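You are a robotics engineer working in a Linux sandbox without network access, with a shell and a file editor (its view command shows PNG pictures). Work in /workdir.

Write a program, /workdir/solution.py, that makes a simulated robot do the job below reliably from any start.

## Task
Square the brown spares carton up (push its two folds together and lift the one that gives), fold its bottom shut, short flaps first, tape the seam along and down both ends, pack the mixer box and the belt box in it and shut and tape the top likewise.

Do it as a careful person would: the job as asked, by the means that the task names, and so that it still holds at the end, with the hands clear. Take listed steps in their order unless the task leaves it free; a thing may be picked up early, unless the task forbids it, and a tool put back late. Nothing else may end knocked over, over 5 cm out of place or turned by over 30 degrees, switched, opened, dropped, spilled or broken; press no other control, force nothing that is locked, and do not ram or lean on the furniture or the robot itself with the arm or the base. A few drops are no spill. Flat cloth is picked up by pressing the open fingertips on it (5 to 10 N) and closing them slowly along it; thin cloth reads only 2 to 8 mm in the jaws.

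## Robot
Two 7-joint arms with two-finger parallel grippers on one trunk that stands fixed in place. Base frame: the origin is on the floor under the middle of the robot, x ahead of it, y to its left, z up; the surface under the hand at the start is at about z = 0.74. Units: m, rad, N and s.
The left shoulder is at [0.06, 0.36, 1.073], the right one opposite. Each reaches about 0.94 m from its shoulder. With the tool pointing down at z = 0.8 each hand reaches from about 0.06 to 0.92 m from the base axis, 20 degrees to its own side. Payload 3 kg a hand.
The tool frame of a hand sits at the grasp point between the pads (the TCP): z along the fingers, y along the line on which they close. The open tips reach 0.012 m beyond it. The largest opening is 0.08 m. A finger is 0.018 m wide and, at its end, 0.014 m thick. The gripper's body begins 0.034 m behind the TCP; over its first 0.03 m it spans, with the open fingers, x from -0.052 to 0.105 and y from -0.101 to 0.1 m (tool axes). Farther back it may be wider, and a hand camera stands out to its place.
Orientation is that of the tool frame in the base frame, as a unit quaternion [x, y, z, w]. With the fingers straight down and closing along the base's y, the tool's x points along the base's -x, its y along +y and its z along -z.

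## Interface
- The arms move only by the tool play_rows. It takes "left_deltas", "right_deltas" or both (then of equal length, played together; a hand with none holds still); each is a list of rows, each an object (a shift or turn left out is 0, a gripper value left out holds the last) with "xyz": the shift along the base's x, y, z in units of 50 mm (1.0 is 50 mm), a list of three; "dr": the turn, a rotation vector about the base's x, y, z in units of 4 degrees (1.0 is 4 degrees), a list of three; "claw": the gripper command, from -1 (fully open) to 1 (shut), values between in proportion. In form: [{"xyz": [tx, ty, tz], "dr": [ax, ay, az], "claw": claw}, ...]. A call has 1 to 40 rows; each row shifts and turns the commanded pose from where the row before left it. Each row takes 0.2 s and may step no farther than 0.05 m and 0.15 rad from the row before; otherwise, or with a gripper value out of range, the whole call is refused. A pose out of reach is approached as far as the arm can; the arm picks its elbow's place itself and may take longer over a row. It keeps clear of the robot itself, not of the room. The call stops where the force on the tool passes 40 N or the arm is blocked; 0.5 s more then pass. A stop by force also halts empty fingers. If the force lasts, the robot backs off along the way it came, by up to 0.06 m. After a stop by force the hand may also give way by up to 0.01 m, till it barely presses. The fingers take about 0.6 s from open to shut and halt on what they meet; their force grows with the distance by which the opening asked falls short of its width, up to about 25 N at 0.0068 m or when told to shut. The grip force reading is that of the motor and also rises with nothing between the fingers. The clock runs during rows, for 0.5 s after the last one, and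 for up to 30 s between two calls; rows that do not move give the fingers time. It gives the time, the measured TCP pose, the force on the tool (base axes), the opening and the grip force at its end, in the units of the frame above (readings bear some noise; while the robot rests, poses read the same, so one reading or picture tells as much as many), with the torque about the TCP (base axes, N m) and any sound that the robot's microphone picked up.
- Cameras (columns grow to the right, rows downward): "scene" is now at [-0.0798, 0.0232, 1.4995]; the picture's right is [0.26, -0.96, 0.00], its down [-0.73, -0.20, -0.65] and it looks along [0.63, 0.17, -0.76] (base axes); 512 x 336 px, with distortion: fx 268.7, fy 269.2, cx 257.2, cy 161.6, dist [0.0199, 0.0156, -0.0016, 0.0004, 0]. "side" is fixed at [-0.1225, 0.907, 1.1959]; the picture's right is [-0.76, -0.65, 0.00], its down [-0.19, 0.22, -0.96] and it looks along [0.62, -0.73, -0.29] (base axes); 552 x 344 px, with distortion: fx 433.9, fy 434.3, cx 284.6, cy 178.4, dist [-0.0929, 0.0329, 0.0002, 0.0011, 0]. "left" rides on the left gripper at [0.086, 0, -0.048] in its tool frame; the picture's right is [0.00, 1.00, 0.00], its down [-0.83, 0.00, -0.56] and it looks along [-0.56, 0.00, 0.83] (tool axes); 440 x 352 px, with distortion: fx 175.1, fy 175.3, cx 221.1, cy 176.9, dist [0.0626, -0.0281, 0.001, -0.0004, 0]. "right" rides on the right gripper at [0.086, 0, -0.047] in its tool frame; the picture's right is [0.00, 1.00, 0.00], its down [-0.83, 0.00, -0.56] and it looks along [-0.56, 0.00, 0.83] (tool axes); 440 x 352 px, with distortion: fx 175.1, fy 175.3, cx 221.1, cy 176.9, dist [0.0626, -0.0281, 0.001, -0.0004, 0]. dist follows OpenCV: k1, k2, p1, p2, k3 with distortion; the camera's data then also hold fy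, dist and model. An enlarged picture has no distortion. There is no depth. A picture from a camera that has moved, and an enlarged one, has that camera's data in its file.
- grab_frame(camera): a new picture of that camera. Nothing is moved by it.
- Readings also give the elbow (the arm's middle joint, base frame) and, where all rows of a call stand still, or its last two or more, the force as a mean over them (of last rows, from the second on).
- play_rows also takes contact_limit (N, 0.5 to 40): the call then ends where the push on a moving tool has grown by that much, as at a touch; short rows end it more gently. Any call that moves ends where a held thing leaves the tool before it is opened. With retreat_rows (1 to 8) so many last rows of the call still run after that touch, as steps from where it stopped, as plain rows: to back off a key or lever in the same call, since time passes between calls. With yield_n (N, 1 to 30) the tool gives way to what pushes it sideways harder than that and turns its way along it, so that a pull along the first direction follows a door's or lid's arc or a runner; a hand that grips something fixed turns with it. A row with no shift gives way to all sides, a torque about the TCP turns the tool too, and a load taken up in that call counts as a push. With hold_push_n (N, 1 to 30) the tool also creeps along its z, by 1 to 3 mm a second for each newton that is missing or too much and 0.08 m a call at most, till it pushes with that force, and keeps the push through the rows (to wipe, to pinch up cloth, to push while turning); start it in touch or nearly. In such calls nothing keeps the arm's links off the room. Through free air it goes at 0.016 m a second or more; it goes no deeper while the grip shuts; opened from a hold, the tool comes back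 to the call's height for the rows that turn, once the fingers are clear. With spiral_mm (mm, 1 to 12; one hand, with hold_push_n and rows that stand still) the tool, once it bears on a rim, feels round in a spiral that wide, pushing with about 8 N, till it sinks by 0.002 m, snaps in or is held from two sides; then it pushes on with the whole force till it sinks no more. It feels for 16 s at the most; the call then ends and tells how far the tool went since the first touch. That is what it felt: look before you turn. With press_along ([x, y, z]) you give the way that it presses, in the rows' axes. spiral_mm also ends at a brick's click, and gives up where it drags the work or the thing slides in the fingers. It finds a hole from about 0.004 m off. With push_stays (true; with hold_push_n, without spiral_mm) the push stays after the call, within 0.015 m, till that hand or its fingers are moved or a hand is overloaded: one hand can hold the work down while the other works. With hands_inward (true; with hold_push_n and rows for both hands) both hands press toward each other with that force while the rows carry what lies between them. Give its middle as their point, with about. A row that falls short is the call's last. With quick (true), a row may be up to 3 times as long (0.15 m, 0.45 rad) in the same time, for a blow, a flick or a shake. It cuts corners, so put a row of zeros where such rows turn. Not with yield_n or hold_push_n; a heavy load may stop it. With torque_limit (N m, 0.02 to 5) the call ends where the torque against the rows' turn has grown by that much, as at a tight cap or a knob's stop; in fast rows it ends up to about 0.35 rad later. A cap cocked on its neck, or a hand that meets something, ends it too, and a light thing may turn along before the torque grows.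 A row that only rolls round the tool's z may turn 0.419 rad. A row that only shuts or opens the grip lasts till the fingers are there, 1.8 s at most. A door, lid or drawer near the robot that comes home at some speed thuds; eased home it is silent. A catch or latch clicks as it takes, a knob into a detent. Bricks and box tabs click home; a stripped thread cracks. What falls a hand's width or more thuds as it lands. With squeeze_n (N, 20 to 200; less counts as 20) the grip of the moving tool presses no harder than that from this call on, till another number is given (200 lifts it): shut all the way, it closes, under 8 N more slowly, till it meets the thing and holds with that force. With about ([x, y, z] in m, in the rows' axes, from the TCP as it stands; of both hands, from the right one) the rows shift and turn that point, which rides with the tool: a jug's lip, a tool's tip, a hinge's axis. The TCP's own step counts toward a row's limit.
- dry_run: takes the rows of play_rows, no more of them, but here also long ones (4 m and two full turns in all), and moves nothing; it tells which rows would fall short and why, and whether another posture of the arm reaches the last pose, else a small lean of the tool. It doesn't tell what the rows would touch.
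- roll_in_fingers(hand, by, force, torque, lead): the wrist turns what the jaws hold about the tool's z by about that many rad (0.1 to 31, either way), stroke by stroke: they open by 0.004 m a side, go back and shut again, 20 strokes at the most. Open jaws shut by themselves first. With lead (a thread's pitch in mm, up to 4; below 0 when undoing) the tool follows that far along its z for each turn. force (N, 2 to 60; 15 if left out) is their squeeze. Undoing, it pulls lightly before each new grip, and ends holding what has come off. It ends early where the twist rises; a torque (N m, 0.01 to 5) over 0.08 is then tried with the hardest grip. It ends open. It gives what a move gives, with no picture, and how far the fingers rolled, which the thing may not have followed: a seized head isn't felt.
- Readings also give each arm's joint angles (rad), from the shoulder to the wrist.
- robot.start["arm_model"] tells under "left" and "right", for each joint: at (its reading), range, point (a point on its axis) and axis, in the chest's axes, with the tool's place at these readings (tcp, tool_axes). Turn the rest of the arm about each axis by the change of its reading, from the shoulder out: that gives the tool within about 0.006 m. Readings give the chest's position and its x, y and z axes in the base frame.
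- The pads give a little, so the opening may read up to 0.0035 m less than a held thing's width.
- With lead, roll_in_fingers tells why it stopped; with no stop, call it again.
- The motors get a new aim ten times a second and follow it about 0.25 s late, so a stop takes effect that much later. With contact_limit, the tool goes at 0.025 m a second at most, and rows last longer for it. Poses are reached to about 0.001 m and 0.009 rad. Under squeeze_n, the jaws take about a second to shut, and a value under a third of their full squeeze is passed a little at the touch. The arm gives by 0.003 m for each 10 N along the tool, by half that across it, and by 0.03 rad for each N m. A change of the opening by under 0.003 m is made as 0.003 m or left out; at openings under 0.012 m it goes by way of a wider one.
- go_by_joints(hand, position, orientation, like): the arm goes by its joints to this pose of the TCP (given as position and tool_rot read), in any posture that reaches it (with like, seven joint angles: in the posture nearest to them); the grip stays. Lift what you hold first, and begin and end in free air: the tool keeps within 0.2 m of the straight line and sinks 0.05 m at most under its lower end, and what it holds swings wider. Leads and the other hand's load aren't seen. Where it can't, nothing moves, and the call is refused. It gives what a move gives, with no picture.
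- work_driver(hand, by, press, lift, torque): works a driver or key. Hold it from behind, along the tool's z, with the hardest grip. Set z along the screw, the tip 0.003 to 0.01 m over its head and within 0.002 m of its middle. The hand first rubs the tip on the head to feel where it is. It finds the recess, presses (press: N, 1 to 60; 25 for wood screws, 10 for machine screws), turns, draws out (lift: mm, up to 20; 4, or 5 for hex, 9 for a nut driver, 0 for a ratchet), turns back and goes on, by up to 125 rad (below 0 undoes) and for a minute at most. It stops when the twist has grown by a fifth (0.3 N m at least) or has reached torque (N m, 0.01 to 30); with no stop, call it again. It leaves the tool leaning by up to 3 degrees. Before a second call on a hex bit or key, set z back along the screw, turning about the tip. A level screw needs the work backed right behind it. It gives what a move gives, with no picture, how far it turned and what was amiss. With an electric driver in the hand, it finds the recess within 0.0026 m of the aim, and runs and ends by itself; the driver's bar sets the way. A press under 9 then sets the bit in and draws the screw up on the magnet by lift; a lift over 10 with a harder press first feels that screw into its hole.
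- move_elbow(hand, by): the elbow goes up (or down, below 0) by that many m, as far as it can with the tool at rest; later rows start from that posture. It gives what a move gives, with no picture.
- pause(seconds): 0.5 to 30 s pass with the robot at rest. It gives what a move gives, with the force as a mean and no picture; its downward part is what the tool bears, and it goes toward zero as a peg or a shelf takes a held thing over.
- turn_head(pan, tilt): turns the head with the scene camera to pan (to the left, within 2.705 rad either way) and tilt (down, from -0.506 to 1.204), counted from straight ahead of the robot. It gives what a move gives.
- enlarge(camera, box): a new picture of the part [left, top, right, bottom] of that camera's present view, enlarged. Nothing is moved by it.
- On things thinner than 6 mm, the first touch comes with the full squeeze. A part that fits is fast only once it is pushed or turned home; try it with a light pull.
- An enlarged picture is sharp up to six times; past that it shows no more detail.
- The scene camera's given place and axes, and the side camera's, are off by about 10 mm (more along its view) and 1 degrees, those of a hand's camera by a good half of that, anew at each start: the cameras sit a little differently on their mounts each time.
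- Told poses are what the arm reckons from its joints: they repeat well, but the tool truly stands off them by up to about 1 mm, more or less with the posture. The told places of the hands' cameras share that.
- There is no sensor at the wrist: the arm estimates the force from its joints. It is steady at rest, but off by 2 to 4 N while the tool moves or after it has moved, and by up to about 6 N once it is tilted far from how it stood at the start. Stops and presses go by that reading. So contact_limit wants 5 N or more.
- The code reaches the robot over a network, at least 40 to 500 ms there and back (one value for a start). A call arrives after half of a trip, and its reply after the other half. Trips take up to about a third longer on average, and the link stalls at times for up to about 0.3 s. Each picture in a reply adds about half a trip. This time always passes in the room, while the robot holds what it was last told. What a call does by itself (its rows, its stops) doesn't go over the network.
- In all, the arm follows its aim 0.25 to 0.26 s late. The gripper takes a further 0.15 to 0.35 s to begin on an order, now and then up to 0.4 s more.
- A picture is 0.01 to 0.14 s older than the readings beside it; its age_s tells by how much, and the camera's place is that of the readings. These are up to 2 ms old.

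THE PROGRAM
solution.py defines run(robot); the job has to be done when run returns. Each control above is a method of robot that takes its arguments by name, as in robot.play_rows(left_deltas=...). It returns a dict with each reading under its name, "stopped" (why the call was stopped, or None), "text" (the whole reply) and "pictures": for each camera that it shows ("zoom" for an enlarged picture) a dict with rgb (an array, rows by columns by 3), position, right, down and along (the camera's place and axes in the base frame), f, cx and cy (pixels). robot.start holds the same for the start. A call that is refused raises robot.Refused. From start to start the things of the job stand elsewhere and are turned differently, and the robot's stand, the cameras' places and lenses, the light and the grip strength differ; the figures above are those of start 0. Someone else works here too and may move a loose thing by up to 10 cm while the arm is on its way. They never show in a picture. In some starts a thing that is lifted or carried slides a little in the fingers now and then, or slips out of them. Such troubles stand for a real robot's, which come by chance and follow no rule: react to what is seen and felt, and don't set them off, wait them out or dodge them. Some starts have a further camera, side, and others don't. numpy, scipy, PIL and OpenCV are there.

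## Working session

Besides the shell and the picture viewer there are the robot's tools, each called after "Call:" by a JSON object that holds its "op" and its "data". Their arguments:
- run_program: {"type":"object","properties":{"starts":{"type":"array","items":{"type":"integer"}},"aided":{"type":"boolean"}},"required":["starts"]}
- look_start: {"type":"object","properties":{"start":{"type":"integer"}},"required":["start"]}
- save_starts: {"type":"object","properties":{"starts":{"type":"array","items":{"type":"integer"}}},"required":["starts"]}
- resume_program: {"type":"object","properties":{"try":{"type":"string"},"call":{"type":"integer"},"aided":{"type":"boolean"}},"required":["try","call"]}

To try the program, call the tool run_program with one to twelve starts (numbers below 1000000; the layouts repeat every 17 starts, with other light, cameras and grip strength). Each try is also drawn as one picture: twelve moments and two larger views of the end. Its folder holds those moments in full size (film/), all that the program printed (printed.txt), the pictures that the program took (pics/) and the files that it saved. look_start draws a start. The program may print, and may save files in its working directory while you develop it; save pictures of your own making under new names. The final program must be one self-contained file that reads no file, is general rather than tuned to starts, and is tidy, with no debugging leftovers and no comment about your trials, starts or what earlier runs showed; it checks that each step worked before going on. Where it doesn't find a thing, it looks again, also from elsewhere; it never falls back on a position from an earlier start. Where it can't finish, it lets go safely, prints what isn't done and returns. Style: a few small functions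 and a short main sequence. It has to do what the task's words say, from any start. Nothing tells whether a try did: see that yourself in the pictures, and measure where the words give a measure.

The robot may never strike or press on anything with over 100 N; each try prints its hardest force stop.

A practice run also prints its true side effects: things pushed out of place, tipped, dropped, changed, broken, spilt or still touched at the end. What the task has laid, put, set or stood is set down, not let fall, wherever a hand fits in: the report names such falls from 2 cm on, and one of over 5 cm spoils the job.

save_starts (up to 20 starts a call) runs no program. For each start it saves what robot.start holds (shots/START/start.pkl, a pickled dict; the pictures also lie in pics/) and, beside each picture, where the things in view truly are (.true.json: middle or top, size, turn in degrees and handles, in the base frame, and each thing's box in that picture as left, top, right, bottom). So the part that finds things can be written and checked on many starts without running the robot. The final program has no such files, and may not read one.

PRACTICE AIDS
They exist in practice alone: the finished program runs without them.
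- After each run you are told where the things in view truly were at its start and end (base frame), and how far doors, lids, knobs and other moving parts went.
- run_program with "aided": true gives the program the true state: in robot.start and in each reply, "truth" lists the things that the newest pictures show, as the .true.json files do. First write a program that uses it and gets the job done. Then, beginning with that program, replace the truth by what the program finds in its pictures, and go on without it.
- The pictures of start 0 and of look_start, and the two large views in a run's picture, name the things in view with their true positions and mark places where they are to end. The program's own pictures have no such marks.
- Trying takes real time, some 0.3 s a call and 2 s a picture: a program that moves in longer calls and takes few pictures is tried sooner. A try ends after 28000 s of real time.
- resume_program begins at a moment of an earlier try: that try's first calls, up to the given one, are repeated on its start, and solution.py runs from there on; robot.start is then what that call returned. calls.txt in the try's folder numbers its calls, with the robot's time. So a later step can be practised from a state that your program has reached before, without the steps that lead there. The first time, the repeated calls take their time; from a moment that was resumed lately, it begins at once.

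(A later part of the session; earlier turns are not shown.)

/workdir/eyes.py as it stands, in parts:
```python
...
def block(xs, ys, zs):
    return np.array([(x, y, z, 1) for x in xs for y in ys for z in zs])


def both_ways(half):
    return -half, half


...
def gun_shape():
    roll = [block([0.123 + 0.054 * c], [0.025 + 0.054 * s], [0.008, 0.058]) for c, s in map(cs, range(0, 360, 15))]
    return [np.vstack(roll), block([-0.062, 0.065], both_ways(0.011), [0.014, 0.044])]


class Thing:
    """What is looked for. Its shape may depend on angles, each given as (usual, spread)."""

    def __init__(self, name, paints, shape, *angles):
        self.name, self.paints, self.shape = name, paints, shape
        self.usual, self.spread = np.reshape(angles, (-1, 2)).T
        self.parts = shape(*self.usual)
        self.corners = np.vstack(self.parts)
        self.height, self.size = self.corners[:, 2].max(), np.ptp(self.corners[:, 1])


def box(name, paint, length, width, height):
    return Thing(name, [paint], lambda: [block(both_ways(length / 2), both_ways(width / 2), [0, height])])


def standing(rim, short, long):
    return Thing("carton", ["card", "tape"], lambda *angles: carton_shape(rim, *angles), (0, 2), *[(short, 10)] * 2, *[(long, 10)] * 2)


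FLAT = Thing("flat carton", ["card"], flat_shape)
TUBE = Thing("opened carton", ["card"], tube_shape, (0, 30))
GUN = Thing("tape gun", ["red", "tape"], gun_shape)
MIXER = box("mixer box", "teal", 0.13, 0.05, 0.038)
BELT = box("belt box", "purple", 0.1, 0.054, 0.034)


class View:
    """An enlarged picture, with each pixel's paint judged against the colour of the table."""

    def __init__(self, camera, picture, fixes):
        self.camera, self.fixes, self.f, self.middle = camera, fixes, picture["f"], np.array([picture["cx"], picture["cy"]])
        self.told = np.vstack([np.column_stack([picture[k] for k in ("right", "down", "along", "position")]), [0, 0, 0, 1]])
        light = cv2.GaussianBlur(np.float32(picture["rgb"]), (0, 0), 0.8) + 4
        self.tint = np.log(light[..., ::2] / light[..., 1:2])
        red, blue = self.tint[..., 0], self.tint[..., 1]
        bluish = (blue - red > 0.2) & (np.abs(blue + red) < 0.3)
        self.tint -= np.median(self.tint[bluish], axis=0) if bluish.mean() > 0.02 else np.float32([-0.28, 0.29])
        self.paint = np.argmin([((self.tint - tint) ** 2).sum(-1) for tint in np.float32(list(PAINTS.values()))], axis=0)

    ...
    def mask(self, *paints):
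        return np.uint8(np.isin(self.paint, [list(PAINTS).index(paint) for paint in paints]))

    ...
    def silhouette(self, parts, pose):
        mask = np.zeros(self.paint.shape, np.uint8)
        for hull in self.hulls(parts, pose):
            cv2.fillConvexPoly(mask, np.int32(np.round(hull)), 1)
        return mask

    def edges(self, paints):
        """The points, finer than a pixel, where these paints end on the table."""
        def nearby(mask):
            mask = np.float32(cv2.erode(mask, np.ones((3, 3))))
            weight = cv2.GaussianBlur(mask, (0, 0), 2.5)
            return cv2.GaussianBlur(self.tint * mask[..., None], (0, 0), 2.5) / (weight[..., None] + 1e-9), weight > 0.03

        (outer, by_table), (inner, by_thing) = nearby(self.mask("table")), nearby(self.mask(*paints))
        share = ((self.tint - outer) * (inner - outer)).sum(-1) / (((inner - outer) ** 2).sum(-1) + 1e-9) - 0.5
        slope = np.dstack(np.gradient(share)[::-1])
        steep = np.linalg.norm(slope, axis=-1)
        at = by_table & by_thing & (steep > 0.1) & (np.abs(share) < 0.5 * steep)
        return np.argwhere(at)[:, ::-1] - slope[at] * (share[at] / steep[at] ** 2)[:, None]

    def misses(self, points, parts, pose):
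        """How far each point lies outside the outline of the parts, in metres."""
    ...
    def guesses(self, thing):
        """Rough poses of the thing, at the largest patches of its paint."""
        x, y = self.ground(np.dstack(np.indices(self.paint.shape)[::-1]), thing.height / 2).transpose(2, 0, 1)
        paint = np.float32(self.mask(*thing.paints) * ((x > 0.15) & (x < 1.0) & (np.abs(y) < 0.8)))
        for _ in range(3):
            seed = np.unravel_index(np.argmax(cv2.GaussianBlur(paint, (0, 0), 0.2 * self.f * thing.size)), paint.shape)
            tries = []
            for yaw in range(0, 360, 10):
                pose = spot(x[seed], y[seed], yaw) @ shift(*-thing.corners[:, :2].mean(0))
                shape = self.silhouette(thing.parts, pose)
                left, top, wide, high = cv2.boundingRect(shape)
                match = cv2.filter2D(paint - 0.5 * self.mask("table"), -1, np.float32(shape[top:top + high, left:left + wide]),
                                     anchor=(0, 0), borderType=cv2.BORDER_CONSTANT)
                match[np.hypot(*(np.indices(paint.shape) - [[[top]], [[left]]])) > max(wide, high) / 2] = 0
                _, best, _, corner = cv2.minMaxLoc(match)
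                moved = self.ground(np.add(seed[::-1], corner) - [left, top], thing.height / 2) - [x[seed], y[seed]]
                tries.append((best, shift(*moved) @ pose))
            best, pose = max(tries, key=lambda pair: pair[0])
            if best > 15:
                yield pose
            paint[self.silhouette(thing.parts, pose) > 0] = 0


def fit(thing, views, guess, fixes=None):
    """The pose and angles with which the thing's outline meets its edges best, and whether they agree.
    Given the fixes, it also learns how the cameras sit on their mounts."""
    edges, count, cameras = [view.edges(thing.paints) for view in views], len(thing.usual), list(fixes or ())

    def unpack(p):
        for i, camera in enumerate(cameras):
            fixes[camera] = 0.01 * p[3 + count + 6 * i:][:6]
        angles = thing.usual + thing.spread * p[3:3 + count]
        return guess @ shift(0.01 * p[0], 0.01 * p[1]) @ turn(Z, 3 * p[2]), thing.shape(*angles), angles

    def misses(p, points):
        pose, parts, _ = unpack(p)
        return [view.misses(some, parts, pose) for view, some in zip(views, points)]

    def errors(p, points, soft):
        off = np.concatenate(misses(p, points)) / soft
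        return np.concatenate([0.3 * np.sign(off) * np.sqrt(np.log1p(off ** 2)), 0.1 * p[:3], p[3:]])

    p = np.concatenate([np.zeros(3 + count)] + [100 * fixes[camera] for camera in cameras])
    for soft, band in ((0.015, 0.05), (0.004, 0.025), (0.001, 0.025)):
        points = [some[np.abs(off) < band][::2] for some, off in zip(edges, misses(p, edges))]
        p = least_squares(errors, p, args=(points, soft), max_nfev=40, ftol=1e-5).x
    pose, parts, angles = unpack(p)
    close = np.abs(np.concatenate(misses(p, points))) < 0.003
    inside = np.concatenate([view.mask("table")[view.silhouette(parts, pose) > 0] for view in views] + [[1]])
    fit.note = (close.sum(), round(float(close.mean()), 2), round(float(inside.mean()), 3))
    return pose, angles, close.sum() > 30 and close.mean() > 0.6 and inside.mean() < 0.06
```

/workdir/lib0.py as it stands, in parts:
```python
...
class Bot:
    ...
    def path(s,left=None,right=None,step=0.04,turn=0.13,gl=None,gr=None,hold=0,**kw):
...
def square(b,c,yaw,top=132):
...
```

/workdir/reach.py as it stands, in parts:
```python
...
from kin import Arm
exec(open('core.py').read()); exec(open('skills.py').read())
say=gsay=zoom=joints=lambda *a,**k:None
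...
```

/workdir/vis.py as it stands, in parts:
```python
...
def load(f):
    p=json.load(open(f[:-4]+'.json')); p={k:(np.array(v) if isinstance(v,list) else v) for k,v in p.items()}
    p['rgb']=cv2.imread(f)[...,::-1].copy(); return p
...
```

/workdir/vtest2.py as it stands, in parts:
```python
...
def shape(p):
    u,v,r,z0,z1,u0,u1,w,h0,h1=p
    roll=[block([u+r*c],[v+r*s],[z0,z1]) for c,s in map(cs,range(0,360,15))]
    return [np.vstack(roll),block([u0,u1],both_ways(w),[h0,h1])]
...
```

```bash
cd /workdir && mkdir -p old && cp core.py skills.py aid.py eyes.py reach.py mk.sh old/ && cat > core.py <<'E'
"""Squares up a flat carton, shuts and tapes its bottom, packs two boxes in it, and shuts and tapes its top.

Lengths are in metres and angles in degrees. Poses are 4 x 4 matrices in the base frame.
"""
from collections import namedtuple
from functools import partial

import cv2
import numpy as np
from scipy.optimize import least_squares
from scipy.spatial.transform import Rotation

X, Y, Z = np.eye(3)
HANDS = ("left", "right")
TABLE = 0.74
LENGTH, WIDTH, WALL, FLAP, CARD = 0.22, 0.15, 0.102, 0.075, 0.003
UPSIDE_DOWN, UPRIGHT = 0.176, 0.102     # height of the standing carton's rim


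class Trouble(Exception):
    """A step did not work."""


# Geometry

def cs(angle):
    return np.cos(np.radians(angle)), np.sin(np.radians(angle))


def wrap(angle, period=360):
    return (angle + period / 2) % period - period / 2


def shift(x=0.0, y=0.0, z=0.0):
    T = np.eye(4)
    T[:3, 3] = x, y, z
    return T


def turn(axis, angle):
    T = np.eye(4)
    T[:3, :3] = Rotation.from_rotvec(np.radians(angle) * axis).as_matrix()
    return T


def spot(x, y, yaw):
    """A frame on the table top."""
    return shift(x, y, TABLE) @ turn(Z, yaw)


def yaw_of(T):
    return np.degrees(np.arctan2(T[1, 0], T[0, 0]))


def facing(T, yaw):
    """The frame or its half turn, whichever is nearer to this yaw."""
    return T @ turn(Z, 180 * (abs(wrap(yaw_of(T) - yaw)) > 90))


def raised(T, height):
    """The pose moved straight up to at least this height over the table."""
    return shift(z=max(0, TABLE + height - T[2, 3])) @ T


def tips(x, y, z, camera, lean=0.0):
    """The tool pointing down with its fingertips at x, y, z, its camera on the bearing
    `camera`, and leaning toward the camera by `lean`."""
    return shift(x, y, z) @ turn(Z, camera) @ turn(Y, lean) @ turn(X, 180) @ shift(z=-0.012)


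def step_between(A, B):
    return B[:3, 3] - A[:3, 3], Rotation.from_matrix(B[:3, :3] @ A[:3, :3].T).as_rotvec()


def distance(A, B):
    return np.linalg.norm(B[:3, 3] - A[:3, 3])


def way_between(A, B):
    """Frames on the table that lead from A to B."""
    d, r = step_between(A, B)
    return [shift(*(k * d)) @ A @ turn(Z, k * np.degrees(r[2])) for k in np.linspace(0, 1, 9)[1:]]


# Moving

PARK = {"left": tips(0.5, 0.24, 1.08, 180), "right": tips(0.5, -0.44, 1.08, 180)}
POSTURE = {"left": [-0.14, -0.2, -0.12, 2.3, 0.0, 1.0, -0.25], "right": [-0.1, -0.2, -0.08, 2.3, 0.0, 1.0, -0.18]}


class Arms:
    """Moves the hands through absolute poses, and knows where each took what it holds."""

    def __init__(self, robot):
        self.robot, self.now, self.sounds, self.taken_at = robot, dict(robot.start), "", {}
        self.aim = {hand: self.pose(hand) for hand in HANDS}

    def call(self, control, **arguments):
        try:
            reply = getattr(self.robot, control)(**arguments)
        except self.robot.Refused as refusal:
            raise Trouble(str(refusal))
        self.now.update(reply)
        self.sounds += str(reply.get("heard") or "")
        return reply

    def pose(self, hand):
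        T = shift(*self.now[hand + "_position"])
        T[:3, :3] = Rotation.from_quat(self.now[hand + "_tool_rot"]).as_matrix()
        return T

    def rows(self, paths, step, swing):
        rows = {hand: [] for hand in paths}
        for i in range(max(map(len, paths.values()))):
            goals = {hand: path[min(i, len(path) - 1)] for hand, path in paths.items()}
            steps = {hand: step_between(self.aim[hand], goal) for hand, goal in goals.items()}
            n = 1 + int(max(max(np.linalg.norm(d) / step, np.linalg.norm(r) / swing) for d, r in steps.values()))
            for hand, (d, r) in steps.items():
                rows[hand] += [{"xyz": list(d / n / 0.05), "dr": list(np.degrees(r) / n / 4)} for _ in range(n)]
            self.aim.update(goals)
        return rows

    def move(self, step=0.04, swing=0.13, gap=None, settle=0, touch=None, **paths):
        """Takes each hand named through its poses. With `touch` it may end early, at that force."""
        rows = self.rows(paths, step, swing)
        for played in rows.values():
            played += [{"xyz": [0, 0, 0]} for _ in range(settle)]
            if gap is not None:
                played[0]["claw"] = 1 - gap / 0.04
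        for i in range(0, len(played), 40):
            part = {hand + "_deltas": rows[hand][i:i + 40] for hand in rows}
            reply = self.call("play_rows", **part, **({"contact_limit": touch} if touch else {}))
            if reply["stopped"]:
                break
        off = max(distance(self.aim[hand], self.pose(hand)) for hand in rows)
        if reply["stopped"] or off > (0.004 if "short" in reply["text"] else 0.02):
            self.aim.update({hand: self.pose(hand) for hand in rows})
            if not (touch and reply["stopped"]):
                raise Trouble(reply["stopped"] or "a pose was out of reach")

    def both(self, frames, path, **options):
        """The left hand follows the path, the right one its image half a turn about the frame's z."""
        frames = np.reshape(frames, (-1, 4, 4))
        self.move(left=[F @ T for F in frames for T in path], right=[F @ turn(Z, 180) @ T for F in frames for T in path], **options)

    def jaws(self, hand, gap):
        self.call("play_rows", **{hand + "_deltas": [{"claw": 1 - gap / 0.04}]})

    def holds(self, hand):
        return hand in self.taken_at and self.now[hand + "_finger_gap"] > 0.001

    def grip(self, hand, width):
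        self.jaws(hand, 0)
        if not max(0.001, width - 0.005) < self.now[hand + "_finger_gap"] < width + 0.003:
            raise Trouble("the grip missed")
        self.taken_at[hand] = self.aim[hand]

    def set_down(self, hand, goal, gap):
        """Lowers what the hand holds till it stands, and lets go of it."""
        self.move(touch=7, **{hand: [shift(z=-0.003) @ goal]})
        if distance(self.pose(hand), goal) > 0.016 and self.holds(hand):
            raise Trouble("something is in the way of setting down")
        self.jaws(hand, gap)
        del self.taken_at[hand]

    def put_back(self, hand, place):
        high = max(0.26, self.pose(hand)[2, 3] - TABLE)
        self.move(**{hand: [raised(self.aim[hand], high), raised(place, high), shift(z=0.03) @ place]})
        self.set_down(hand, place, 0.075)

    def park(self):
        self.move(**{hand: [raised(self.aim[hand], 0.3), PARK[hand]] for hand in HANDS})
        for hand in HANDS:
            if np.abs(np.subtract(self.now[hand + "_joint angles"], POSTURE[hand])).max() > 0.35:
                self.call("go_by_joints", hand=hand, position=list(PARK[hand][:3, 3]), orientation=[0, 1, 0, 0], like=POSTURE[hand])

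    def let_go(self):
        """After trouble: returns what is held to where it was, and draws the hands back."""
        def draw_back(hand):
            self.aim[hand] = self.pose(hand)
            if self.holds(hand):
                self.put_back(hand, self.taken_at[hand])
            self.taken_at.pop(hand, None)
            self.jaws(hand, 0.075)
            self.move(step=0.02, **{hand: [self.aim[hand] @ shift(z=-0.05), raised(self.aim[hand] @ shift(z=-0.05), 0.3)]})

        for action in [partial(draw_back, hand) for hand in sorted(HANDS, key=self.holds)] + [self.park]:
            try:
                action()
            except Trouble as trouble:
                print("While drawing back:", trouble)
E
python3 - <<'E'
s=open('eyes.py').read()
s=s.replace('''    roll = [block([0.123 + 0.054 * c], [0.025 + 0.054 * s], [0.008, 0.058]) for c, s in map(cs, range(0, 360, 15))]
    return [np.vstack(roll), block([-0.062, 0.065], both_ways(0.011), [0.014, 0.044])]''','''    roll = [block([0.129 + 0.054 * c], [0.026 + 0.054 * s], [0.004, 0.054]) for c, s in map(cs, range(0, 360, 15))]
    return [np.vstack(roll), block([-0.059, 0.07], both_ways(0.0115), [0.015, 0.041])]''')
a=s.index('class Thing'); b=s.index('class View')
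s=s[:a]+'''class Thing:
    """What is looked for. Its shape may depend on angles, each given as (usual, tolerance).
    Its marks are (camera, part, paint, share): what that camera must see on it."""

    def __init__(self, name, paints, shape, angles=(), marks=()):
        self.name, self.paints, self.shape, self.marks = name, paints, shape, marks
        self.usual, self.tolerance = np.reshape(angles, (-1, 2)).T
        self.parts = shape(*self.usual)
        self.corners = np.vstack(self.parts)
        self.size = np.ptp(self.corners[:, :3], axis=0)


def box(name, paints, length, width, height):
    return Thing(name, paints, lambda: [block(both_ways(length / 2), both_ways(width / 2), [0, height])])


def standing(rim, short, long, marks=()):
    return Thing("carton", ["card", "tape"], partial(carton_shape, rim), [(0, 6)] + [(short, 25)] * 2 + [(long, 25)] * 2, marks)


FLAT = Thing("flat carton", ["card"], flat_shape)
TUBE = Thing("squared carton", ["card"], tube_shape, [(0, 7)])
ON_END = box("carton", ["card", "tape"], WIDTH + 2 * CARD, UPSIDE_DOWN + CARD, LENGTH + 2 * CARD)
GUN = Thing("tape gun", ["red", "tape"], gun_shape)
MIXER = box("mixer box", ["teal"], 0.13, 0.05, 0.038)
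BELT = box("belt box", ["purple"], 0.1, 0.054, 0.034)
Seen = namedtuple("Seen", "thing pose angles")


'''+s[b:]
s=s.replace("thing.height / 2","thing.size[2] / 2").replace("self.f * thing.size)","self.f * thing.size[1])").replace("thing.spread","thing.tolerance")
s=s.replace('''        light = cv2.GaussianBlur(np.float32(picture["rgb"]), (0, 0), 0.8) + 4
        self.tint = np.log(light[..., ::2] / light[..., 1:2])''','''        self.light = cv2.GaussianBlur(np.float32(picture["rgb"]), (0, 0), 0.8) + 4
        self.tint = np.log(self.light[..., ::2] / self.light[..., 1:2])''')
s=s.replace('''    def edges(self''','''    def mean(self, image, parts, pose):
        return cv2.mean(image, self.silhouette(parts, pose))[0]

    def edges(self''')
a=s.index('    pose, parts, angles = unpack(p)\n    close')
s=s[:a]+'''    pose, parts, angles = unpack(p)
    close = np.abs(np.concatenate(misses(p, points))) < 0.003
    hollow = np.mean([view.mean(view.mask("table"), parts, pose) for view in views])
    fit.note = (int(close.sum()), round(float(close.mean()), 2), round(float(hollow), 3)); fit.last = Seen(thing, pose, angles)
    if close.sum() > 30 and close.mean() > 0.6 and hollow < 0.08 and np.all(np.abs(p[3:3 + count]) < 1):
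        return Seen(thing, pose, angles)


class Worker(Arms):
    """The arms with their cameras."""
    BENCH = block([0.2, 1.0], [-0.75, 0.6], [TABLE])

    def __init__(self, robot):
        super().__init__(robot)
        self.fixes, self.whole, self.places = {camera: np.zeros(6) for camera in ("scene",) + HANDS}, None, {}

    def look(self, camera, points=BENCH):
        """A picture: with the head's camera, of these points."""
        high, wide = self.robot.start["pictures"][camera]["rgb"].shape[:2]
        box = np.array([0, 0, wide, high])
        if camera == "scene":
            if self.whole is None:
                self.call("turn_head", pan=-0.1, tilt=0.85)
                self.whole = View(camera, self.call("grab_frame", camera=camera)["pictures"][camera], self.fixes)
            pixels = self.whole.pixels(points)
            box = np.clip([pixels.min(0) - 12, pixels.max(0) + 12], 0, [wide, high]).ravel()
        return View(camera, self.call("enlarge", camera=camera, box=[int(n) for n in box])["pictures"]["zoom"], self.fixes)

    def look_round(self, pose, viewpoints):
        """Pictures from both hands, at each pair of viewpoints over the pose."""
        views = []
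        for pair in viewpoints:
            self.move(settle=1, **{hand: [spot(*pose[:2, 3], 0) @ T] for hand, T in zip(HANDS, pair)})
            views += [self.look(hand) for hand in HANDS]
        return views

    def sightings(self, thing):
        """Rough poses of the thing, from the head and then from the hands, each with a picture."""
        for camera in self.fixes:
            view = self.look(camera)
            for guess in view.guesses(thing):
                yield guess, self.look(camera, thing.corners @ guess.T) if camera == "scene" else view

    def find(self, thing):
        for guess, view in self.sightings(thing):
            seen = fit(thing, [view], guess)
            if seen:
                return seen.pose
        raise Trouble("the %s is not to be seen" % thing.name)

    def confirm(self, thing, pose, camera="scene"):
        """A last look before touching, as things may have been moved."""
        seen = fit(thing, [self.look(camera, thing.corners @ pose.T)], pose)
        if not seen or distance(seen.pose, pose) > 0.012:
            raise Trouble("the %s is not where it was" % thing.name)
        return seen.pose

    def find_flat(self):
        """Finds the flat carton, with its slots toward -x, and sets the cameras right on it."""
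        slots = [block([-0.04, -0.03], [side * 0.06, side * 0.12], [0.01]) for side in (-1, 1)]
        for guess, view in self.sightings(FLAT):
            views = self.look_round(guess, [(tips(0, 0.13, 0.27, 90), tips(0, -0.13, 0.27, 270)),
                                            (tips(-0.07, 0.15, 0.22, 170), tips(-0.07, -0.15, 0.22, 190))])
            self.park()
            view, before = self.look("scene", FLAT.corners @ guess.T), dict(self.fixes)
            seen = fit(FLAT, views + [view], guess, self.fixes)
            if seen:
                pose = min(seen.pose, seen.pose @ turn(Z, 180), key=lambda T: view.mean(view.light, slots, T))
                seen = fit(FLAT, views + [view], pose, self.fixes)
            if seen and fit(FLAT, [view], seen.pose):
                return seen
            self.fixes.update(before)
        raise Trouble("the flat carton is not to be seen")

    def find_carton(self, thing):
        """Measures the carton with all three cameras, and makes sure that it is as it should be."""
        if thing is FLAT:
            return self.find_flat()
        for guess, view in islice(self.sightings(thing), 2):
            guess = facing(guess, -90 if thing in (TUBE, ON_END) else 0)
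            views = [view] + self.look_round(guess, [(tips(0.08, 0.16, 0.35, 60, 10), tips(0, -0.17, 0.35, 270, 10))])
            self.park()
            seen = fit(thing, views, guess)
            if seen and all(view.mean(view.mask(paint), [part], seen.pose) > share
                            for camera, part, paint, share in thing.marks for view in views if view.camera == camera):
                return seen
        raise Trouble("the carton is not as it should be")
'''
s=s.replace('''    """The pose and angles with which the thing's outline meets its edges best, and whether they agree.''','''    """The pose and angles with which the thing's outline meets its edges, or None if it does not.''')
open('eyes.py','w').write(s)
s=open('core.py').read()
s=s.replace("from functools import partial\n","from functools import partial\nfrom itertools import islice\n")
open('core.py','w').write(s)
E
cat > skills.py <<'E'


# Making room

def reach(hand, pose):
    return np.hypot(pose[0, 3] - 0.06, pose[1, 3] - (0.36 if hand == "left" else -0.36))


def free_table(worker, *movable):
    """A test of whether a patch of the table is bare, but for these things."""
    view = worker.look("scene")
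    free = view.mask("table")
    for seen in movable:
        free |= cv2.dilate(view.silhouette(seen.thing.parts, seen.pose), np.ones((7, 7)))
    return lambda pose, xs, ys: view.mean(free, [block(xs, ys, [0])], pose) > 0.995


def pick(worker, hand, thing, pose, hold, width):
    """Grips a loose thing, `hold` being the tool's pose in its frame. Returns where the thing was."""
    worker.move(gap=0.08, settle=1, **{hand: [raised(pose @ hold, 0.2), raised(pose @ hold, 0.1)]})
    pose = worker.confirm(thing, pose, hand)
    worker.move(touch=8, settle=1, **{hand: [raised(pose @ hold, 0.08), pose @ hold]})
    if distance(worker.pose(hand), pose @ hold) > 0.005:
        raise Trouble("the fingers met the " + thing.name)
    worker.grip(hand, width)
    return pose


def set_aside(worker, thing, line):
    """Carries a box to the left of the line, low over the table."""
    pose = worker.find(thing)
    if pose[1, 3] > line:
        return
    free = free_table(worker, Seen(thing, pose, ()))
    hand, bearing, yaw, lean = ("left", 110, 90, 0) if reach("left", pose) < 0.77 else ("right", 200, 270, 15)
    goals = [spot(x, line + y, yaw) for x in np.arange(0.34, 0.73, 0.02) for y in (0.06, 0.04, 0.02, 0.1, 0.14)]
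    goals = [goal for goal in goals if reach(hand, goal) < 0.75 and free(goal, both_ways(thing.size[0] / 2 + 0.01), both_ways(0.07))]
    if not goals:
        raise Trouble("there is no room for the " + thing.name)
    goal = min(goals, key=lambda T: abs(T[0, 3] - pose[0, 3]) + 2 * abs(T[1, 3] - line - 0.06))
    if hand == "right":
        worker.move(left=[shift(-0.05, 0.38) @ PARK["left"]])
    hold = tips(0, 0, thing.size[2] - 0.02, 0, lean)
    pose = pick(worker, hand, thing, facing(pose, bearing), hold, thing.size[1])
    worker.move(step=0.02, **{hand: [shift(z=0.047) @ T @ hold for T in [pose] + way_between(pose, goal)]})
    worker.set_down(hand, goal @ hold, 0.08)
    worker.park()


def drag_flat(worker, flat, goal):
    """Slides the flat carton toward the goal under the fingertips of both hands."""
    start = facing(flat, -60)
    change = np.clip(wrap(yaw_of(goal) - yaw_of(flat)), -135 - yaw_of(start), 15 - yaw_of(start))
    way, press = way_between(start, spot(*goal[:2, 3], yaw_of(start) + change)), lambda z: tips(-0.12, 0, z, 180)
    worker.both(start, [press(0.12), press(0.06)], gap=0.06)
    worker.confirm(FLAT, flat)
    worker.both(start, [press(0.018)], step=0.02)
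    worker.both(start, [press(0.0045)], step=0.004, settle=2)
    worker.both(way, [press(0.0045)], step=0.015, swing=0.06, settle=2)
    worker.both(way[-1], [press(0.1)])
    worker.park()


def make_room(worker, flat):
    """Chooses where to work, clear of the gun and of what stands behind, and takes the flat carton there."""
    gun_side = (GUN.corners @ worker.find(GUN).T)[:, 1].max()
    boxes = sorted((Seen(thing, worker.find(thing), ()) for thing in (MIXER, BELT)), key=lambda seen: -seen.pose[1, 3])
    free, y = free_table(worker, flat, *boxes), max(-0.11, gun_side + 0.15)
    x = next((x for x in np.arange(0.555, 0.46, -0.005) if free(spot(x, y, 0), (0, 0.245), both_ways(0.12))), 0.46)
    worker.places["carton"] = spot(x, y, -10)
    goal = spot(min(0.55, x + 0.065), max(-0.13, gun_side + 0.235), -90)
    for seen in boxes:
        persist(worker, set_aside, seen.thing, goal[1, 3] + 0.31)
    for _ in range(5):
        if distance(flat.pose, goal) < 0.02 and abs(wrap(yaw_of(flat.pose) + 90)) < 5:
            return
        drag_flat(worker, flat.pose, goal)
        flat = worker.find_flat()
    raise Trouble("the flat carton does not slide")


# Squaring up and turning the carton

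def square_up(worker, flat):
    """Pushes the two folds together, lifts the one that gives, and bends the carton past square so that it rests square."""
    base = flat.pose @ shift(-(LENGTH + WIDTH) / 2)

    def stop(inward, z=0.0015):
        return base @ tips(inward - 0.009, 0, z, 180)

    def behind(angle):
        return stop(0.002 - max(0, 0.043 - 0.059 / np.tan(np.radians(angle))))

    def lifter(angle, inward=0.0, lean=0.0, press=0.0):
        c, s = cs(angle)
        fold = shift(LENGTH + (WIDTH - press) * c - inward, 0, CARD + (WIDTH - press) * s)
        return base @ fold @ tips(0, 0, 0, 0, -lean) @ shift(0.009 + 0.003 * min(1, angle / 60), 0, 0.007 if angle else 0.0015)

    beside = lifter(0, -0.012)
    worker.move(left=[stop(-0.012, 0.12), stop(-0.012, 0.05)], right=[raised(beside, 0.13), raised(beside, 0.06)], gap=0.06)
    worker.confirm(FLAT, flat.pose)
    worker.move(left=[stop(-0.012, 0.018)], right=[shift(z=0.017) @ beside], step=0.02)
    worker.move(left=[stop(-0.012), stop(0.012)], right=[beside, lifter(0, 0.012)], step=0.004, settle=2)
    stages = [(7, 0.012, 0), (12, 0.008, 0), (20, 0.005, 0), (28, 0.003, 5), (36, 0.002, 10), (45, 0.002, 15)]
    worker.move(left=[stop(inward) for _, inward, _ in stages], right=[lifter(*stage) for stage in stages], step=0.005)
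    stages = [(52, 20, 0), (60, 25, 0), (70, 32, 0), (80, 40, 0.001), (85, 45, 0.002), (90, 45, 0.004)]
    worker.move(left=[behind(angle) for angle, _, _ in stages],
                right=[lifter(angle, 0.002, lean, press) for angle, lean, press in stages], step=0.006, settle=2)
    worker.move(left=[stop(-0.05, 0.008), stop(-0.06, 0.05), stop(-0.19, 0.15)])
    worker.move(right=[lifter(angle, 0, 45, 0.005) for angle in (95, 102, 110, 118, 125, 130, 133)], step=0.008)
    worker.call("pause", seconds=15)
    back = [(130, 0.005), (125, 0.005), (118, 0.004), (110, 0.003), (102, 0.002), (95, 0), (90, -0.004), (88, -0.02), (88, -0.08)]
    worker.move(right=[lifter(angle, min(0, press / 2), 45, press) for angle, press in back], step=0.01)


def swing_up(worker, carton, yaw, lean):
    """Stands the lying carton on its far end, at the work place, by its upper near flap."""
    lying, (_, long, high) = carton.pose, carton.thing.size
    hold = shift(0, 0.016 - long / 2, (high - CARD) / 2) @ turn(X, -90) @ turn(Z, 180) @ turn(Y, -lean)
    grasp = lying @ shift(z=high / 2) @ hold
    worker.move(left=[shift(z=0.08) @ grasp @ shift(z=-0.06), grasp @ shift(z=-0.045)], gap=0.05)
    worker.confirm(carton.thing, lying)
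    worker.move(left=[grasp], step=0.02)
    worker.grip("left", CARD)
    across, way = step_between(lying, worker.places["carton"])[0], []
    for k in np.linspace(0, 1, 10):
        c, s = cs(90 * k)
        middle = shift(*(k * across)) @ lying @ shift(z=0.015 + (long * s + high * c) / 2)
        way.append(middle @ turn(Z, k * (yaw - yaw_of(lying))) @ turn(X, -90 * k) @ hold)
    worker.move(left=way, step=0.025, swing=0.1, settle=2)
    worker.set_down("left", shift(z=-0.015) @ way[-1], 0.05)
    worker.move(left=[shift(z=0.08) @ way[-1]])


def lay_on_end(worker, carton):
    """Gives the carton a quarter turn between the two hands, its taped bottom going to the far side."""
    long, high = LENGTH + 2 * CARD, UPSIDE_DOWN + CARD

    def hand(side, angle, out, up=0.0):
        c, s = cs(angle)
        middle = carton.pose @ shift(z=up + (high * c + long * s) / 2) @ turn(Y, angle)
        return middle @ shift(-0.05, 0, 0.055) @ turn(Y, -40) @ tips(0, side * (WIDTH / 2 + CARD + out), 0, -side * 90, -87)

    def play(way, **options):
        worker.move(left=[hand(1, *q) for q in way], right=[hand(-1, *q) for q in way], **options)

    play([(0, 0.06, 0.12), (0, 0.04)], gap=0.04)
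    worker.confirm(carton.thing, carton.pose)
    play([(0, 0.018)])
    play([(0, -0.003)], step=0.004, settle=2)
    play([(angle, -0.003, 0.01) for angle in range(0, 91, 10)], step=0.015, swing=0.08, settle=2)
    play([(90, -0.003)], step=0.004)
    play([(90, 0.02)], step=0.008)
    play([(90, 0.05, 0.03), (90, 0.06, 0.12)])


def shunt(worker, carton, rim):
    """Turns the carton between the fingers of both hands, so that the right arm can follow its seam."""
    def side(out, up=0.0):
        return tips(0, WIDTH / 2 + CARD + 0.008 + out, rim - 0.025 + up, 90, 25)

    x, y = worker.places["carton"][:2, 3]
    way = way_between(carton.pose, spot(carton.pose[0, 3], y, np.interp(x, [0.49, 0.55], [25, 20])))
    worker.both(carton.pose, [side(0.025, 0.14)], gap=0.08)
    worker.confirm(carton.thing, carton.pose)
    worker.both(carton.pose, [side(0.025)])
    worker.both(carton.pose, [side(-0.002)], step=0.004, settle=2)
    worker.both(way, [side(-0.002)], step=0.01, swing=0.05, settle=2)
    worker.both(way[-1], [side(0.02)], step=0.008)
    worker.both(way[-1], [side(0.025, 0.12)])


# Flaps

def on_flap(crease, angle, along, lean, pad, face=1):
    """Where the fingertips' middle is, (outward, up), when they touch a flap `along` from its crease."""
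    c, s = cs(angle)
    off = face * (pad * abs(cs(angle + lean)[0]) + (CARD if face > 0 else 0))
    return crease[0] - along * s + off * c, crease[1] + along * c + off * s


def on_long_flap(rim, angle, lean, face, off=0.0, up=0.0):
    y, z = on_flap((WIDTH / 2, rim), angle, 0.053, lean, 0.009, face)
    return tips(0, y + off, z + up, 90, lean)


def fold_short_flaps(worker, carton, rim):
    """Bends both far into the carton, so that they spring back to level."""
    lean, frame = 12, carton.pose @ turn(Z, 180)

    def push(angle, out=0.0, up=0.0):
        x, z = on_flap((LENGTH / 2, rim - 0.004), angle, np.interp(angle, [10, 75], [0.064, 0.042]), lean, 0.007)
        return shift(x + out, 0, z + up) @ turn(Y, lean) @ shift(0.047) @ tips(0, 0, 0, 270)

    worker.both(frame, [push(0, 0.015, 0.05)], gap=0.08)
    worker.confirm(carton.thing, carton.pose)
    worker.both(frame, [push(0, 0.015)] + [push(angle) for angle in range(0, 91, 10)], step=0.01)
    worker.both(frame, [push(angle) for angle in (105, 120, 135, 148, 158)], step=0.008)
    worker.call("pause", seconds=5)
    worker.both(frame, [push(angle) for angle in (135, 110, 90)] + [push(80, 0.005, 0.01), push(80, 0.02, 0.11)], step=0.015)


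def fold_long_flaps(worker, carton, rim):
    def push(angle, off=0.0, up=0.0):
        return on_long_flap(rim, angle, np.interp(angle, [-50, 0], [50, 32]), 1, off, up)

    start = min(0, *carton.angles[3:])
    worker.both(carton.pose, [push(start, 0.04, 0.09)], gap=0.06)
    worker.confirm(carton.thing, carton.pose)
    worker.both(carton.pose, [push(start, 0.04)])
    worker.both(carton.pose, [push(angle) for angle in np.arange(start, 91, 15)] + [push(95)], step=0.01, swing=0.08)
    worker.call("pause", seconds=20)
    worker.both(carton.pose, [push(angle) for angle in (75, 60, 45)] + [push(30, 0.01), push(30, 0.02, 0.1)], step=0.015)


def spread_long_flaps(worker, carton):
    def push(angle, off=0.0, up=0.0):
        return on_long_flap(UPRIGHT, -angle, 22, -1, off, up)

    worker.both(carton.pose, [push(0, -0.018, 0.09)], gap=0.06)
    worker.confirm(carton.thing, carton.pose)
    worker.both(carton.pose, [push(0, -0.018)] + [push(angle) for angle in range(0, 106, 15)], step=0.01)
    worker.call("pause", seconds=3)
    worker.both(carton.pose, [push(angle) for angle in (80, 55, 35)] + [push(25, 0, 0.1)], step=0.015)


# Packing

def pack(worker, carton, thing, floor):
    """Sets a box across the middle of the carton, `floor` over the table."""
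    hold = tips(0, 0, thing.size[2] - 0.014, 0, -12)
    pose = pick(worker, "left", thing, facing(worker.find(thing), 110), hold, thing.size[1])
    goal = carton.pose @ shift(z=floor) @ turn(Z, 90) @ hold
    over = shift(z=0.205 - floor) @ goal
    worker.move(left=[shift(z=0.205) @ pose @ hold, over], settle=2)
    worker.confirm(carton.thing, carton.pose)
    worker.set_down("left", goal, 0.075)
    worker.move(left=[over], step=0.02)


# Taping

GRIP_AT = 0.045                     # along the gun's handle
ROLLER = (0.235 - GRIP_AT, -0.0345)
END, TAIL = LENGTH / 2 + CARD, 0.046


class Roller:
    """Moves the gun by the place of its roller, x along and z over the seam. The handle leans in the way of travel."""
    RADIUS = 0.0105

    def __init__(self, worker, lid):
        self.worker, self.lid, self.lever = worker, lid, np.array(ROLLER)

    def at(self, x, z, lean):
        return self.lid @ shift(x, 0, z) @ turn(Y, -lean) @ turn(X, -90) @ turn(Z, -90) @ shift(self.lever[0], -self.lever[1])

    def go(self, *places, **options):
        self.worker.move(right=[self.at(*place) for place in places], settle=2, **options)

    def press(self, x, z, lean, normal, **options):
        """Goes to the point x, z of the card and presses on it, against the give of the arm."""
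        n, arm = np.array(cs(normal)), self.lever @ [cs(lean), cs(lean + 90)]
        force = 9.0 if normal == 90 else 6.5
        self.go((*([x, z] + self.RADIUS * n - force * (0.0005 * n + 0.02 * arm * (arm @ n))), lean), **options)

    def bear(self, x, z, lean, normal):
        """Presses on the card and learns from it: a wall's place, or the gun's length."""
        n = np.array([cs(normal)[0], 0, cs(normal)[1]])
        for _ in range(5):
            self.press(x, z, lean, normal, step=0.003)
            felt = np.linalg.solve(self.lid, self.worker.pose("right") @ [-self.lever[0], self.lever[1], 0, 1])[:3]
            off = (felt - [x, 0, z]) @ n - self.RADIUS
            self.lid = self.lid @ shift(off * n[0])
            self.lever[0] += off * n[2]
            if abs(off) < 0.0012:
                return
        raise Trouble("the roller does not meet the carton")

    def cut(self):
        """Tips the gun till its blade parts the tape."""
        self.worker.sounds = ""
        for lean in range(46, 30, -3):
            c, s = cs(90 - lean)
            self.press(-END - max(0, 0.0255 * s - 0.013 * c - 0.012), -TAIL, lean, 180, swing=0.03)
            if "snap" in self.worker.sounds:
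                break
        self.go((-END - 0.04, -TAIL, lean), step=0.005)


def tape_seam(worker, carton, rim):
    """The left hand holds the long flaps down while the gun runs up the far end, along the seam and down the near end."""
    hold = tips(GRIP_AT, 0, 0.015, 180)
    home = worker.places.setdefault("gun", pick(worker, "right", GUN, worker.find(GUN), hold, 0.022))
    worker.move(right=[shift(z=0.03) @ worker.aim["right"]], step=0.01)
    worker.move(right=[raised(worker.aim["right"], 0.29)])
    lid = carton.pose @ shift(z=rim + CARD)
    roller, clamp, steady = Roller(worker, lid), lid @ tips(-0.06, 0, 0, 180, 12), lid @ tips(0.02, 0.06, 0, 90, 35)
    roller.go((0, 0.1, 0), (END + 0.027, 0.1, 0))
    worker.confirm(carton.thing, carton.pose)
    roller.go((END + 0.027, 0.02, 0))
    worker.move(left=[shift(z=0.06) @ PARK["left"], shift(z=0.122) @ clamp, shift(z=0.057) @ clamp], gap=0.065)
    worker.move(left=[shift(z=-0.005) @ clamp], step=0.008, settle=2)
    roller.go((END + 0.024, -TAIL, -5), step=0.02)
    roller.bear(END, -TAIL, -5, 0)
    roller.press(END, 0, -5, 0, step=0.004)
    roller.go((END - 0.001, 0.006, -5), (END - 0.005, 0.01, -5), (END - 0.013, 0.0095, -5), (END - 0.02, 0.007, -5), step=0.003)
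    roller.bear(END - 0.023, 0, -5, 90)
    roller.press(0.07, 0, -5, 90, step=0.005)
    worker.move(left=[shift(z=0.062) @ clamp, shift(z=0.065) @ steady, shift(z=0.015) @ steady], step=0.03)
    worker.move(left=[shift(z=-0.002) @ steady], step=0.004, settle=2)
    roller.press(0.006 - END, 0, 0, 90, step=0.006)
    roller.go((-END - 0.004, 0.006, 15), (-END - 0.011, 0.001, 30), (-END - 0.0115, -0.006, 52), step=0.003, swing=0.04)
    roller.bear(-END, -0.012, 52, 180)
    roller.press(-END, -TAIL, 52, 180, step=0.004)
    roller.cut()
    roller.go((-END - 0.04, 0.08, 5), (-0.05, 0.1, 0))
    worker.move(left=[shift(z=0.085) @ steady, PARK["left"]])
    worker.put_back("right", home @ hold)


# The job

def persist(worker, action, *arguments):
    for tries_left in (2, 1, 0):
        try:
            return action(worker, *arguments)
        except Trouble as trouble:
            print("Trouble:", trouble)
            worker.let_go()
            if not tries_left:
                raise


def achieve(worker, carton, action, result):
    """Acts on the carton till it is seen to be as `result`."""
    for _ in range(4):
        try:
            action(worker, carton)
            worker.park()
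        except Trouble as trouble:
            print("Trouble:", trouble)
            worker.let_go()
        try:
            return worker.find_carton(result)
        except Trouble:
            carton = persist(worker, Worker.find_carton, carton.thing)
    raise Trouble("it keeps failing")


def shutting(end, rim, long):
    """The steps that shut one end, its long flaps standing at the angle `long`."""
    strip, top = both_ways(0.01), rim + CARD
    tape = [("scene", block(both_ways(END - 0.01), strip, [top]), "tape", 0.9),
            ("scene", block([-END], strip, [top - 0.03, top - 0.01]), "tape", 0.7),
            ("left", block([END], strip, [top - 0.03, top - 0.01]), "tape", 0.5)]
    return [("fold the %s's short flaps" % end, partial(fold_short_flaps, rim=rim), standing(rim, 88, long)),
            ("fold the %s's long flaps" % end, partial(fold_long_flaps, rim=rim), standing(rim, 88, 50)),
            ("turn the carton for taping", partial(shunt, rim=rim), standing(rim, 88, 50)),
            ("tape the " + end, partial(tape_seam, rim=rim), standing(rim, 90, 90, tape))]


def packing(thing, floor):
    inside = thing.corners @ (shift(z=floor) @ turn(Z, 90)).T
    result = standing(UPRIGHT, 0, -58, [("right", inside, thing.paints[0], 0.05)])
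    return "pack the " + thing.name, partial(pack, thing=thing, floor=floor), result


def steps():
    """Each step with its name, its action and how the carton looks after it."""
    return [("square the carton up", square_up, TUBE),
            ("stand it bottom up", partial(swing_up, yaw=-10, lean=0), standing(UPSIDE_DOWN, 0, 0)),
            *shutting("bottom", UPSIDE_DOWN, 0),
            ("lay it on its end", lay_on_end, ON_END),
            ("stand it upright", partial(swing_up, yaw=-100, lean=20), standing(UPRIGHT, 0, 0)),
            ("spread the long flaps", spread_long_flaps, standing(UPRIGHT, 0, -58)),
            packing(MIXER, 2 * CARD),
            packing(BELT, 2 * CARD + MIXER.size[2]),
            *shutting("top", UPRIGHT, -58)]
E
python3 - <<'E'
s=open('skills.py').read()
s=s.replace('''def make_room(worker, flat):
    """Chooses where to work, clear of the gun and of what stands behind, and takes the flat carton there."""
''','''def make_room(worker):
    """Chooses where to work, clear of the gun and of what stands behind, and takes the flat carton there."""
    worker.park()
    flat = worker.find_flat()
''').replace('''< 5:
            return
''','''< 5:
            return flat
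''')
open('skills.py','w').write(s)
E
cat > main.py <<'E'


def run(robot):
    worker, left = Worker(robot), steps()
    try:
        carton = persist(worker, make_room)
        while left:
            carton = achieve(worker, carton, *left[0][1:])
            left.pop(0)
        print("The carton is packed, shut and taped.")
    except Trouble as trouble:
        worker.let_go()
        print("Not done (%s): %s." % (trouble, "; ".join(name for name, _, _ in left)))
E
cat > aid.py <<'E'


# ---- development logging ----
import sys, time
np.set_printoptions(precision=3, suppress=True, linewidth=200)
TRUTH, LOG, COUNT = {}, open('log.txt', 'w', buffering=1), {'calls': 0, 'pic': 0}
def log(*a): print(*a, file=LOG)
_print = print
def print(*a, **k):
    _print(*a, **k)
    if not k: _print('#', COUNT['calls'], *a, file=LOG)
short_name = lambda t: t['name'].replace('brown spares carton', '').strip() or 'carton'
def state(now):
    T = {short_name(t): t for t in now.get('truth') or []}
    ab = lambda n: ''.join(w[0] for w in n.split()).replace('bbf', 'Bb').replace('btf', 'Bt')
    a = ' '.join('%s=%d' % (ab(n), t['now']) for n, t in sorted(T.items()) if 'now' in t and abs(t['now']) >= 1.5 and n not in ('back wall', 'right wall'))
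    c = T.get('carton'); return a + ('' if c is None else ' %s y%d t%d' % (c['centre'], c['yaw'], c['tilt']))
_call = Arms.call
def _call2(self, control, **k):
    COUNT['calls'] += 1
    reply = _call(self, control, **k)
    for t in reply.get('truth') or []: TRUTH[short_name(t)] = t
    if control in ('enlarge', 'grab_frame'): log(COUNT['calls'], '   pic', k.get('camera')); return reply
    f = sys._getframe(1)
    while f.f_code.co_name in ('move', 'both', 'go', 'play', 'press', 'jaws') and f.f_back: f = f.f_back
    n = self.now
    log(COUNT['calls'], '%s:%d' % (f.f_code.co_name, f.f_lineno), control if control != 'play_rows' else '', 't%.0f' % n['time_s'],
        *['%s%s F%s g%.1f' % (h[0].upper(), np.array(n[h + '_position']), np.array(n[h + '_force']).round().astype(int), n[h + '_finger_gap'] * 1e3) for h in HANDS if h + '_deltas' in k],
        reply.get('heard') or '', '|', state(n), ('STOP ' + reply['stopped']) if reply.get('stopped') else '', reply['text'][-600:].replace('\n', ' ') if 'short' in reply['text'] else '')
    return reply
Arms.call = _call2
def true_pose(thing):
    if thing is GUN: g = TRUTH['red tape gun']; return spot(*g['handles'][0][:2], g['yaw'])
    if thing in (MIXER, BELT): g = TRUTH[thing.name]; return spot(*g['centre'][:2], g['yaw'])
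    c = TRUTH['carton']
    if thing is FLAT: return spot(*c['centre'][:2], c['yaw']) @ shift(0.075)
    if thing is TUBE: return spot(*c['centre'][:2], c['yaw'])
    if thing is ON_END: raise KeyError
    n = np.array([-cs(c['yaw'])[1], cs(c['yaw'])[0]]); p = np.array(c['centre'][:2])
    m = np.mean([t['centre'][:2] for k, t in TRUTH.items() if 'now' in t], axis=0)
    return spot(*(p + n * 0.0765 * np.sign((m - p) @ n)), wrap(c['yaw'], 180))
_fit = fit
def fit(thing, views, guess, fixes=None):
    seen = _fit(thing, views, guess, fixes); s = fit.last
    try: D = np.linalg.inv(true_pose(thing)) @ s.pose; e = 'err(%.1f %.1f %.1f)' % (D[0, 3] * 1e3, D[1, 3] * 1e3, wrap(yaw_of(D), 180))
    except KeyError: e = ''
    marks = [round(v.mean(v.mask(paint), [part], s.pose), 2) for c, part, paint, _ in thing.marks for v in views if v.camera == c]
    log('      fit', thing.name, ''.join(v.camera[0] for v in views), 'OK' if seen else 'NO', s.pose[:2, 3], '%.1f' % yaw_of(s.pose), s.angles.round().astype(int), fit.note, e, marks or '')
    if fixes: log('      FIXES', {c: [round(float(x), 5) for x in v] for c, v in fixes.items()})
    return seen
_achieve = achieve
def achieve(worker, carton, action, result):
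    log('=====', getattr(action, 'func', action).__name__, 'after call', COUNT['calls'], 'PLACES', {k: [round(float(x), 4) for x in (*T[:2, 3], yaw_of(T))] for k, T in worker.places.items()})
    return _achieve(worker, carton, action, result)
def resume(robot, fixes, places, first, last=99):
    worker, left = Worker(robot), steps()
    worker.fixes.update({c: np.array(v) for c, v in fixes.items()}); worker.places.update({k: spot(*v) for k, v in places.items()})
    worker.park()
    carton = worker.find_carton(left[first - 1][2] if first else FLAT)
    for name, action, result in left[first:last + 1]:
        carton = achieve(worker, carton, action, result)
    return worker, carton
E
cat > mk.sh <<'E'
#!/bin/bash
# ./mk.sh : logging build ; ./mk.sh - <<E ... : logging build with own run ; ./mk.sh final
cd /workdir
if [ "$1" = final ]; then cat core.py eyes.py skills.py main.py | grep -v "fit.note" > solution.py
elif [ "$1" = - ]; then cat core.py eyes.py skills.py aid.py - > solution.py
else cat core.py eyes.py skills.py main.py aid.py > solution.py; fi
python3 -m py_compile solution.py && python3 -m pyflakes solution.py 2>/dev/null
E
./mk.sh; wc solution.py
python3 -c "
import pickle
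s=pickle.load(open('shots/0/start.pkl','rb')); print(s.keys(), s['pictures'].keys())"
```

```text
  919  5489 44412 solution.py
dict_keys(['stopped', 'text', 'time_s', 'left_position', 'left_tool_rot', 'left_force', 'left_wrist_torque', 'left_finger_gap', 'left_finger_force', 'left_joint angles', 'left_elbow', 'right_position', 'right_tool_rot', 'right_force', 'right_wrist_torque', 'right_finger_gap', 'right_finger_force', 'right_joint angles', 'right_elbow', 'chest position', 'chest axes', 'head pan, tilt', 'pictures', 'arm_model']) dict_keys(['scene', 'right', 'left', 'side'])
```

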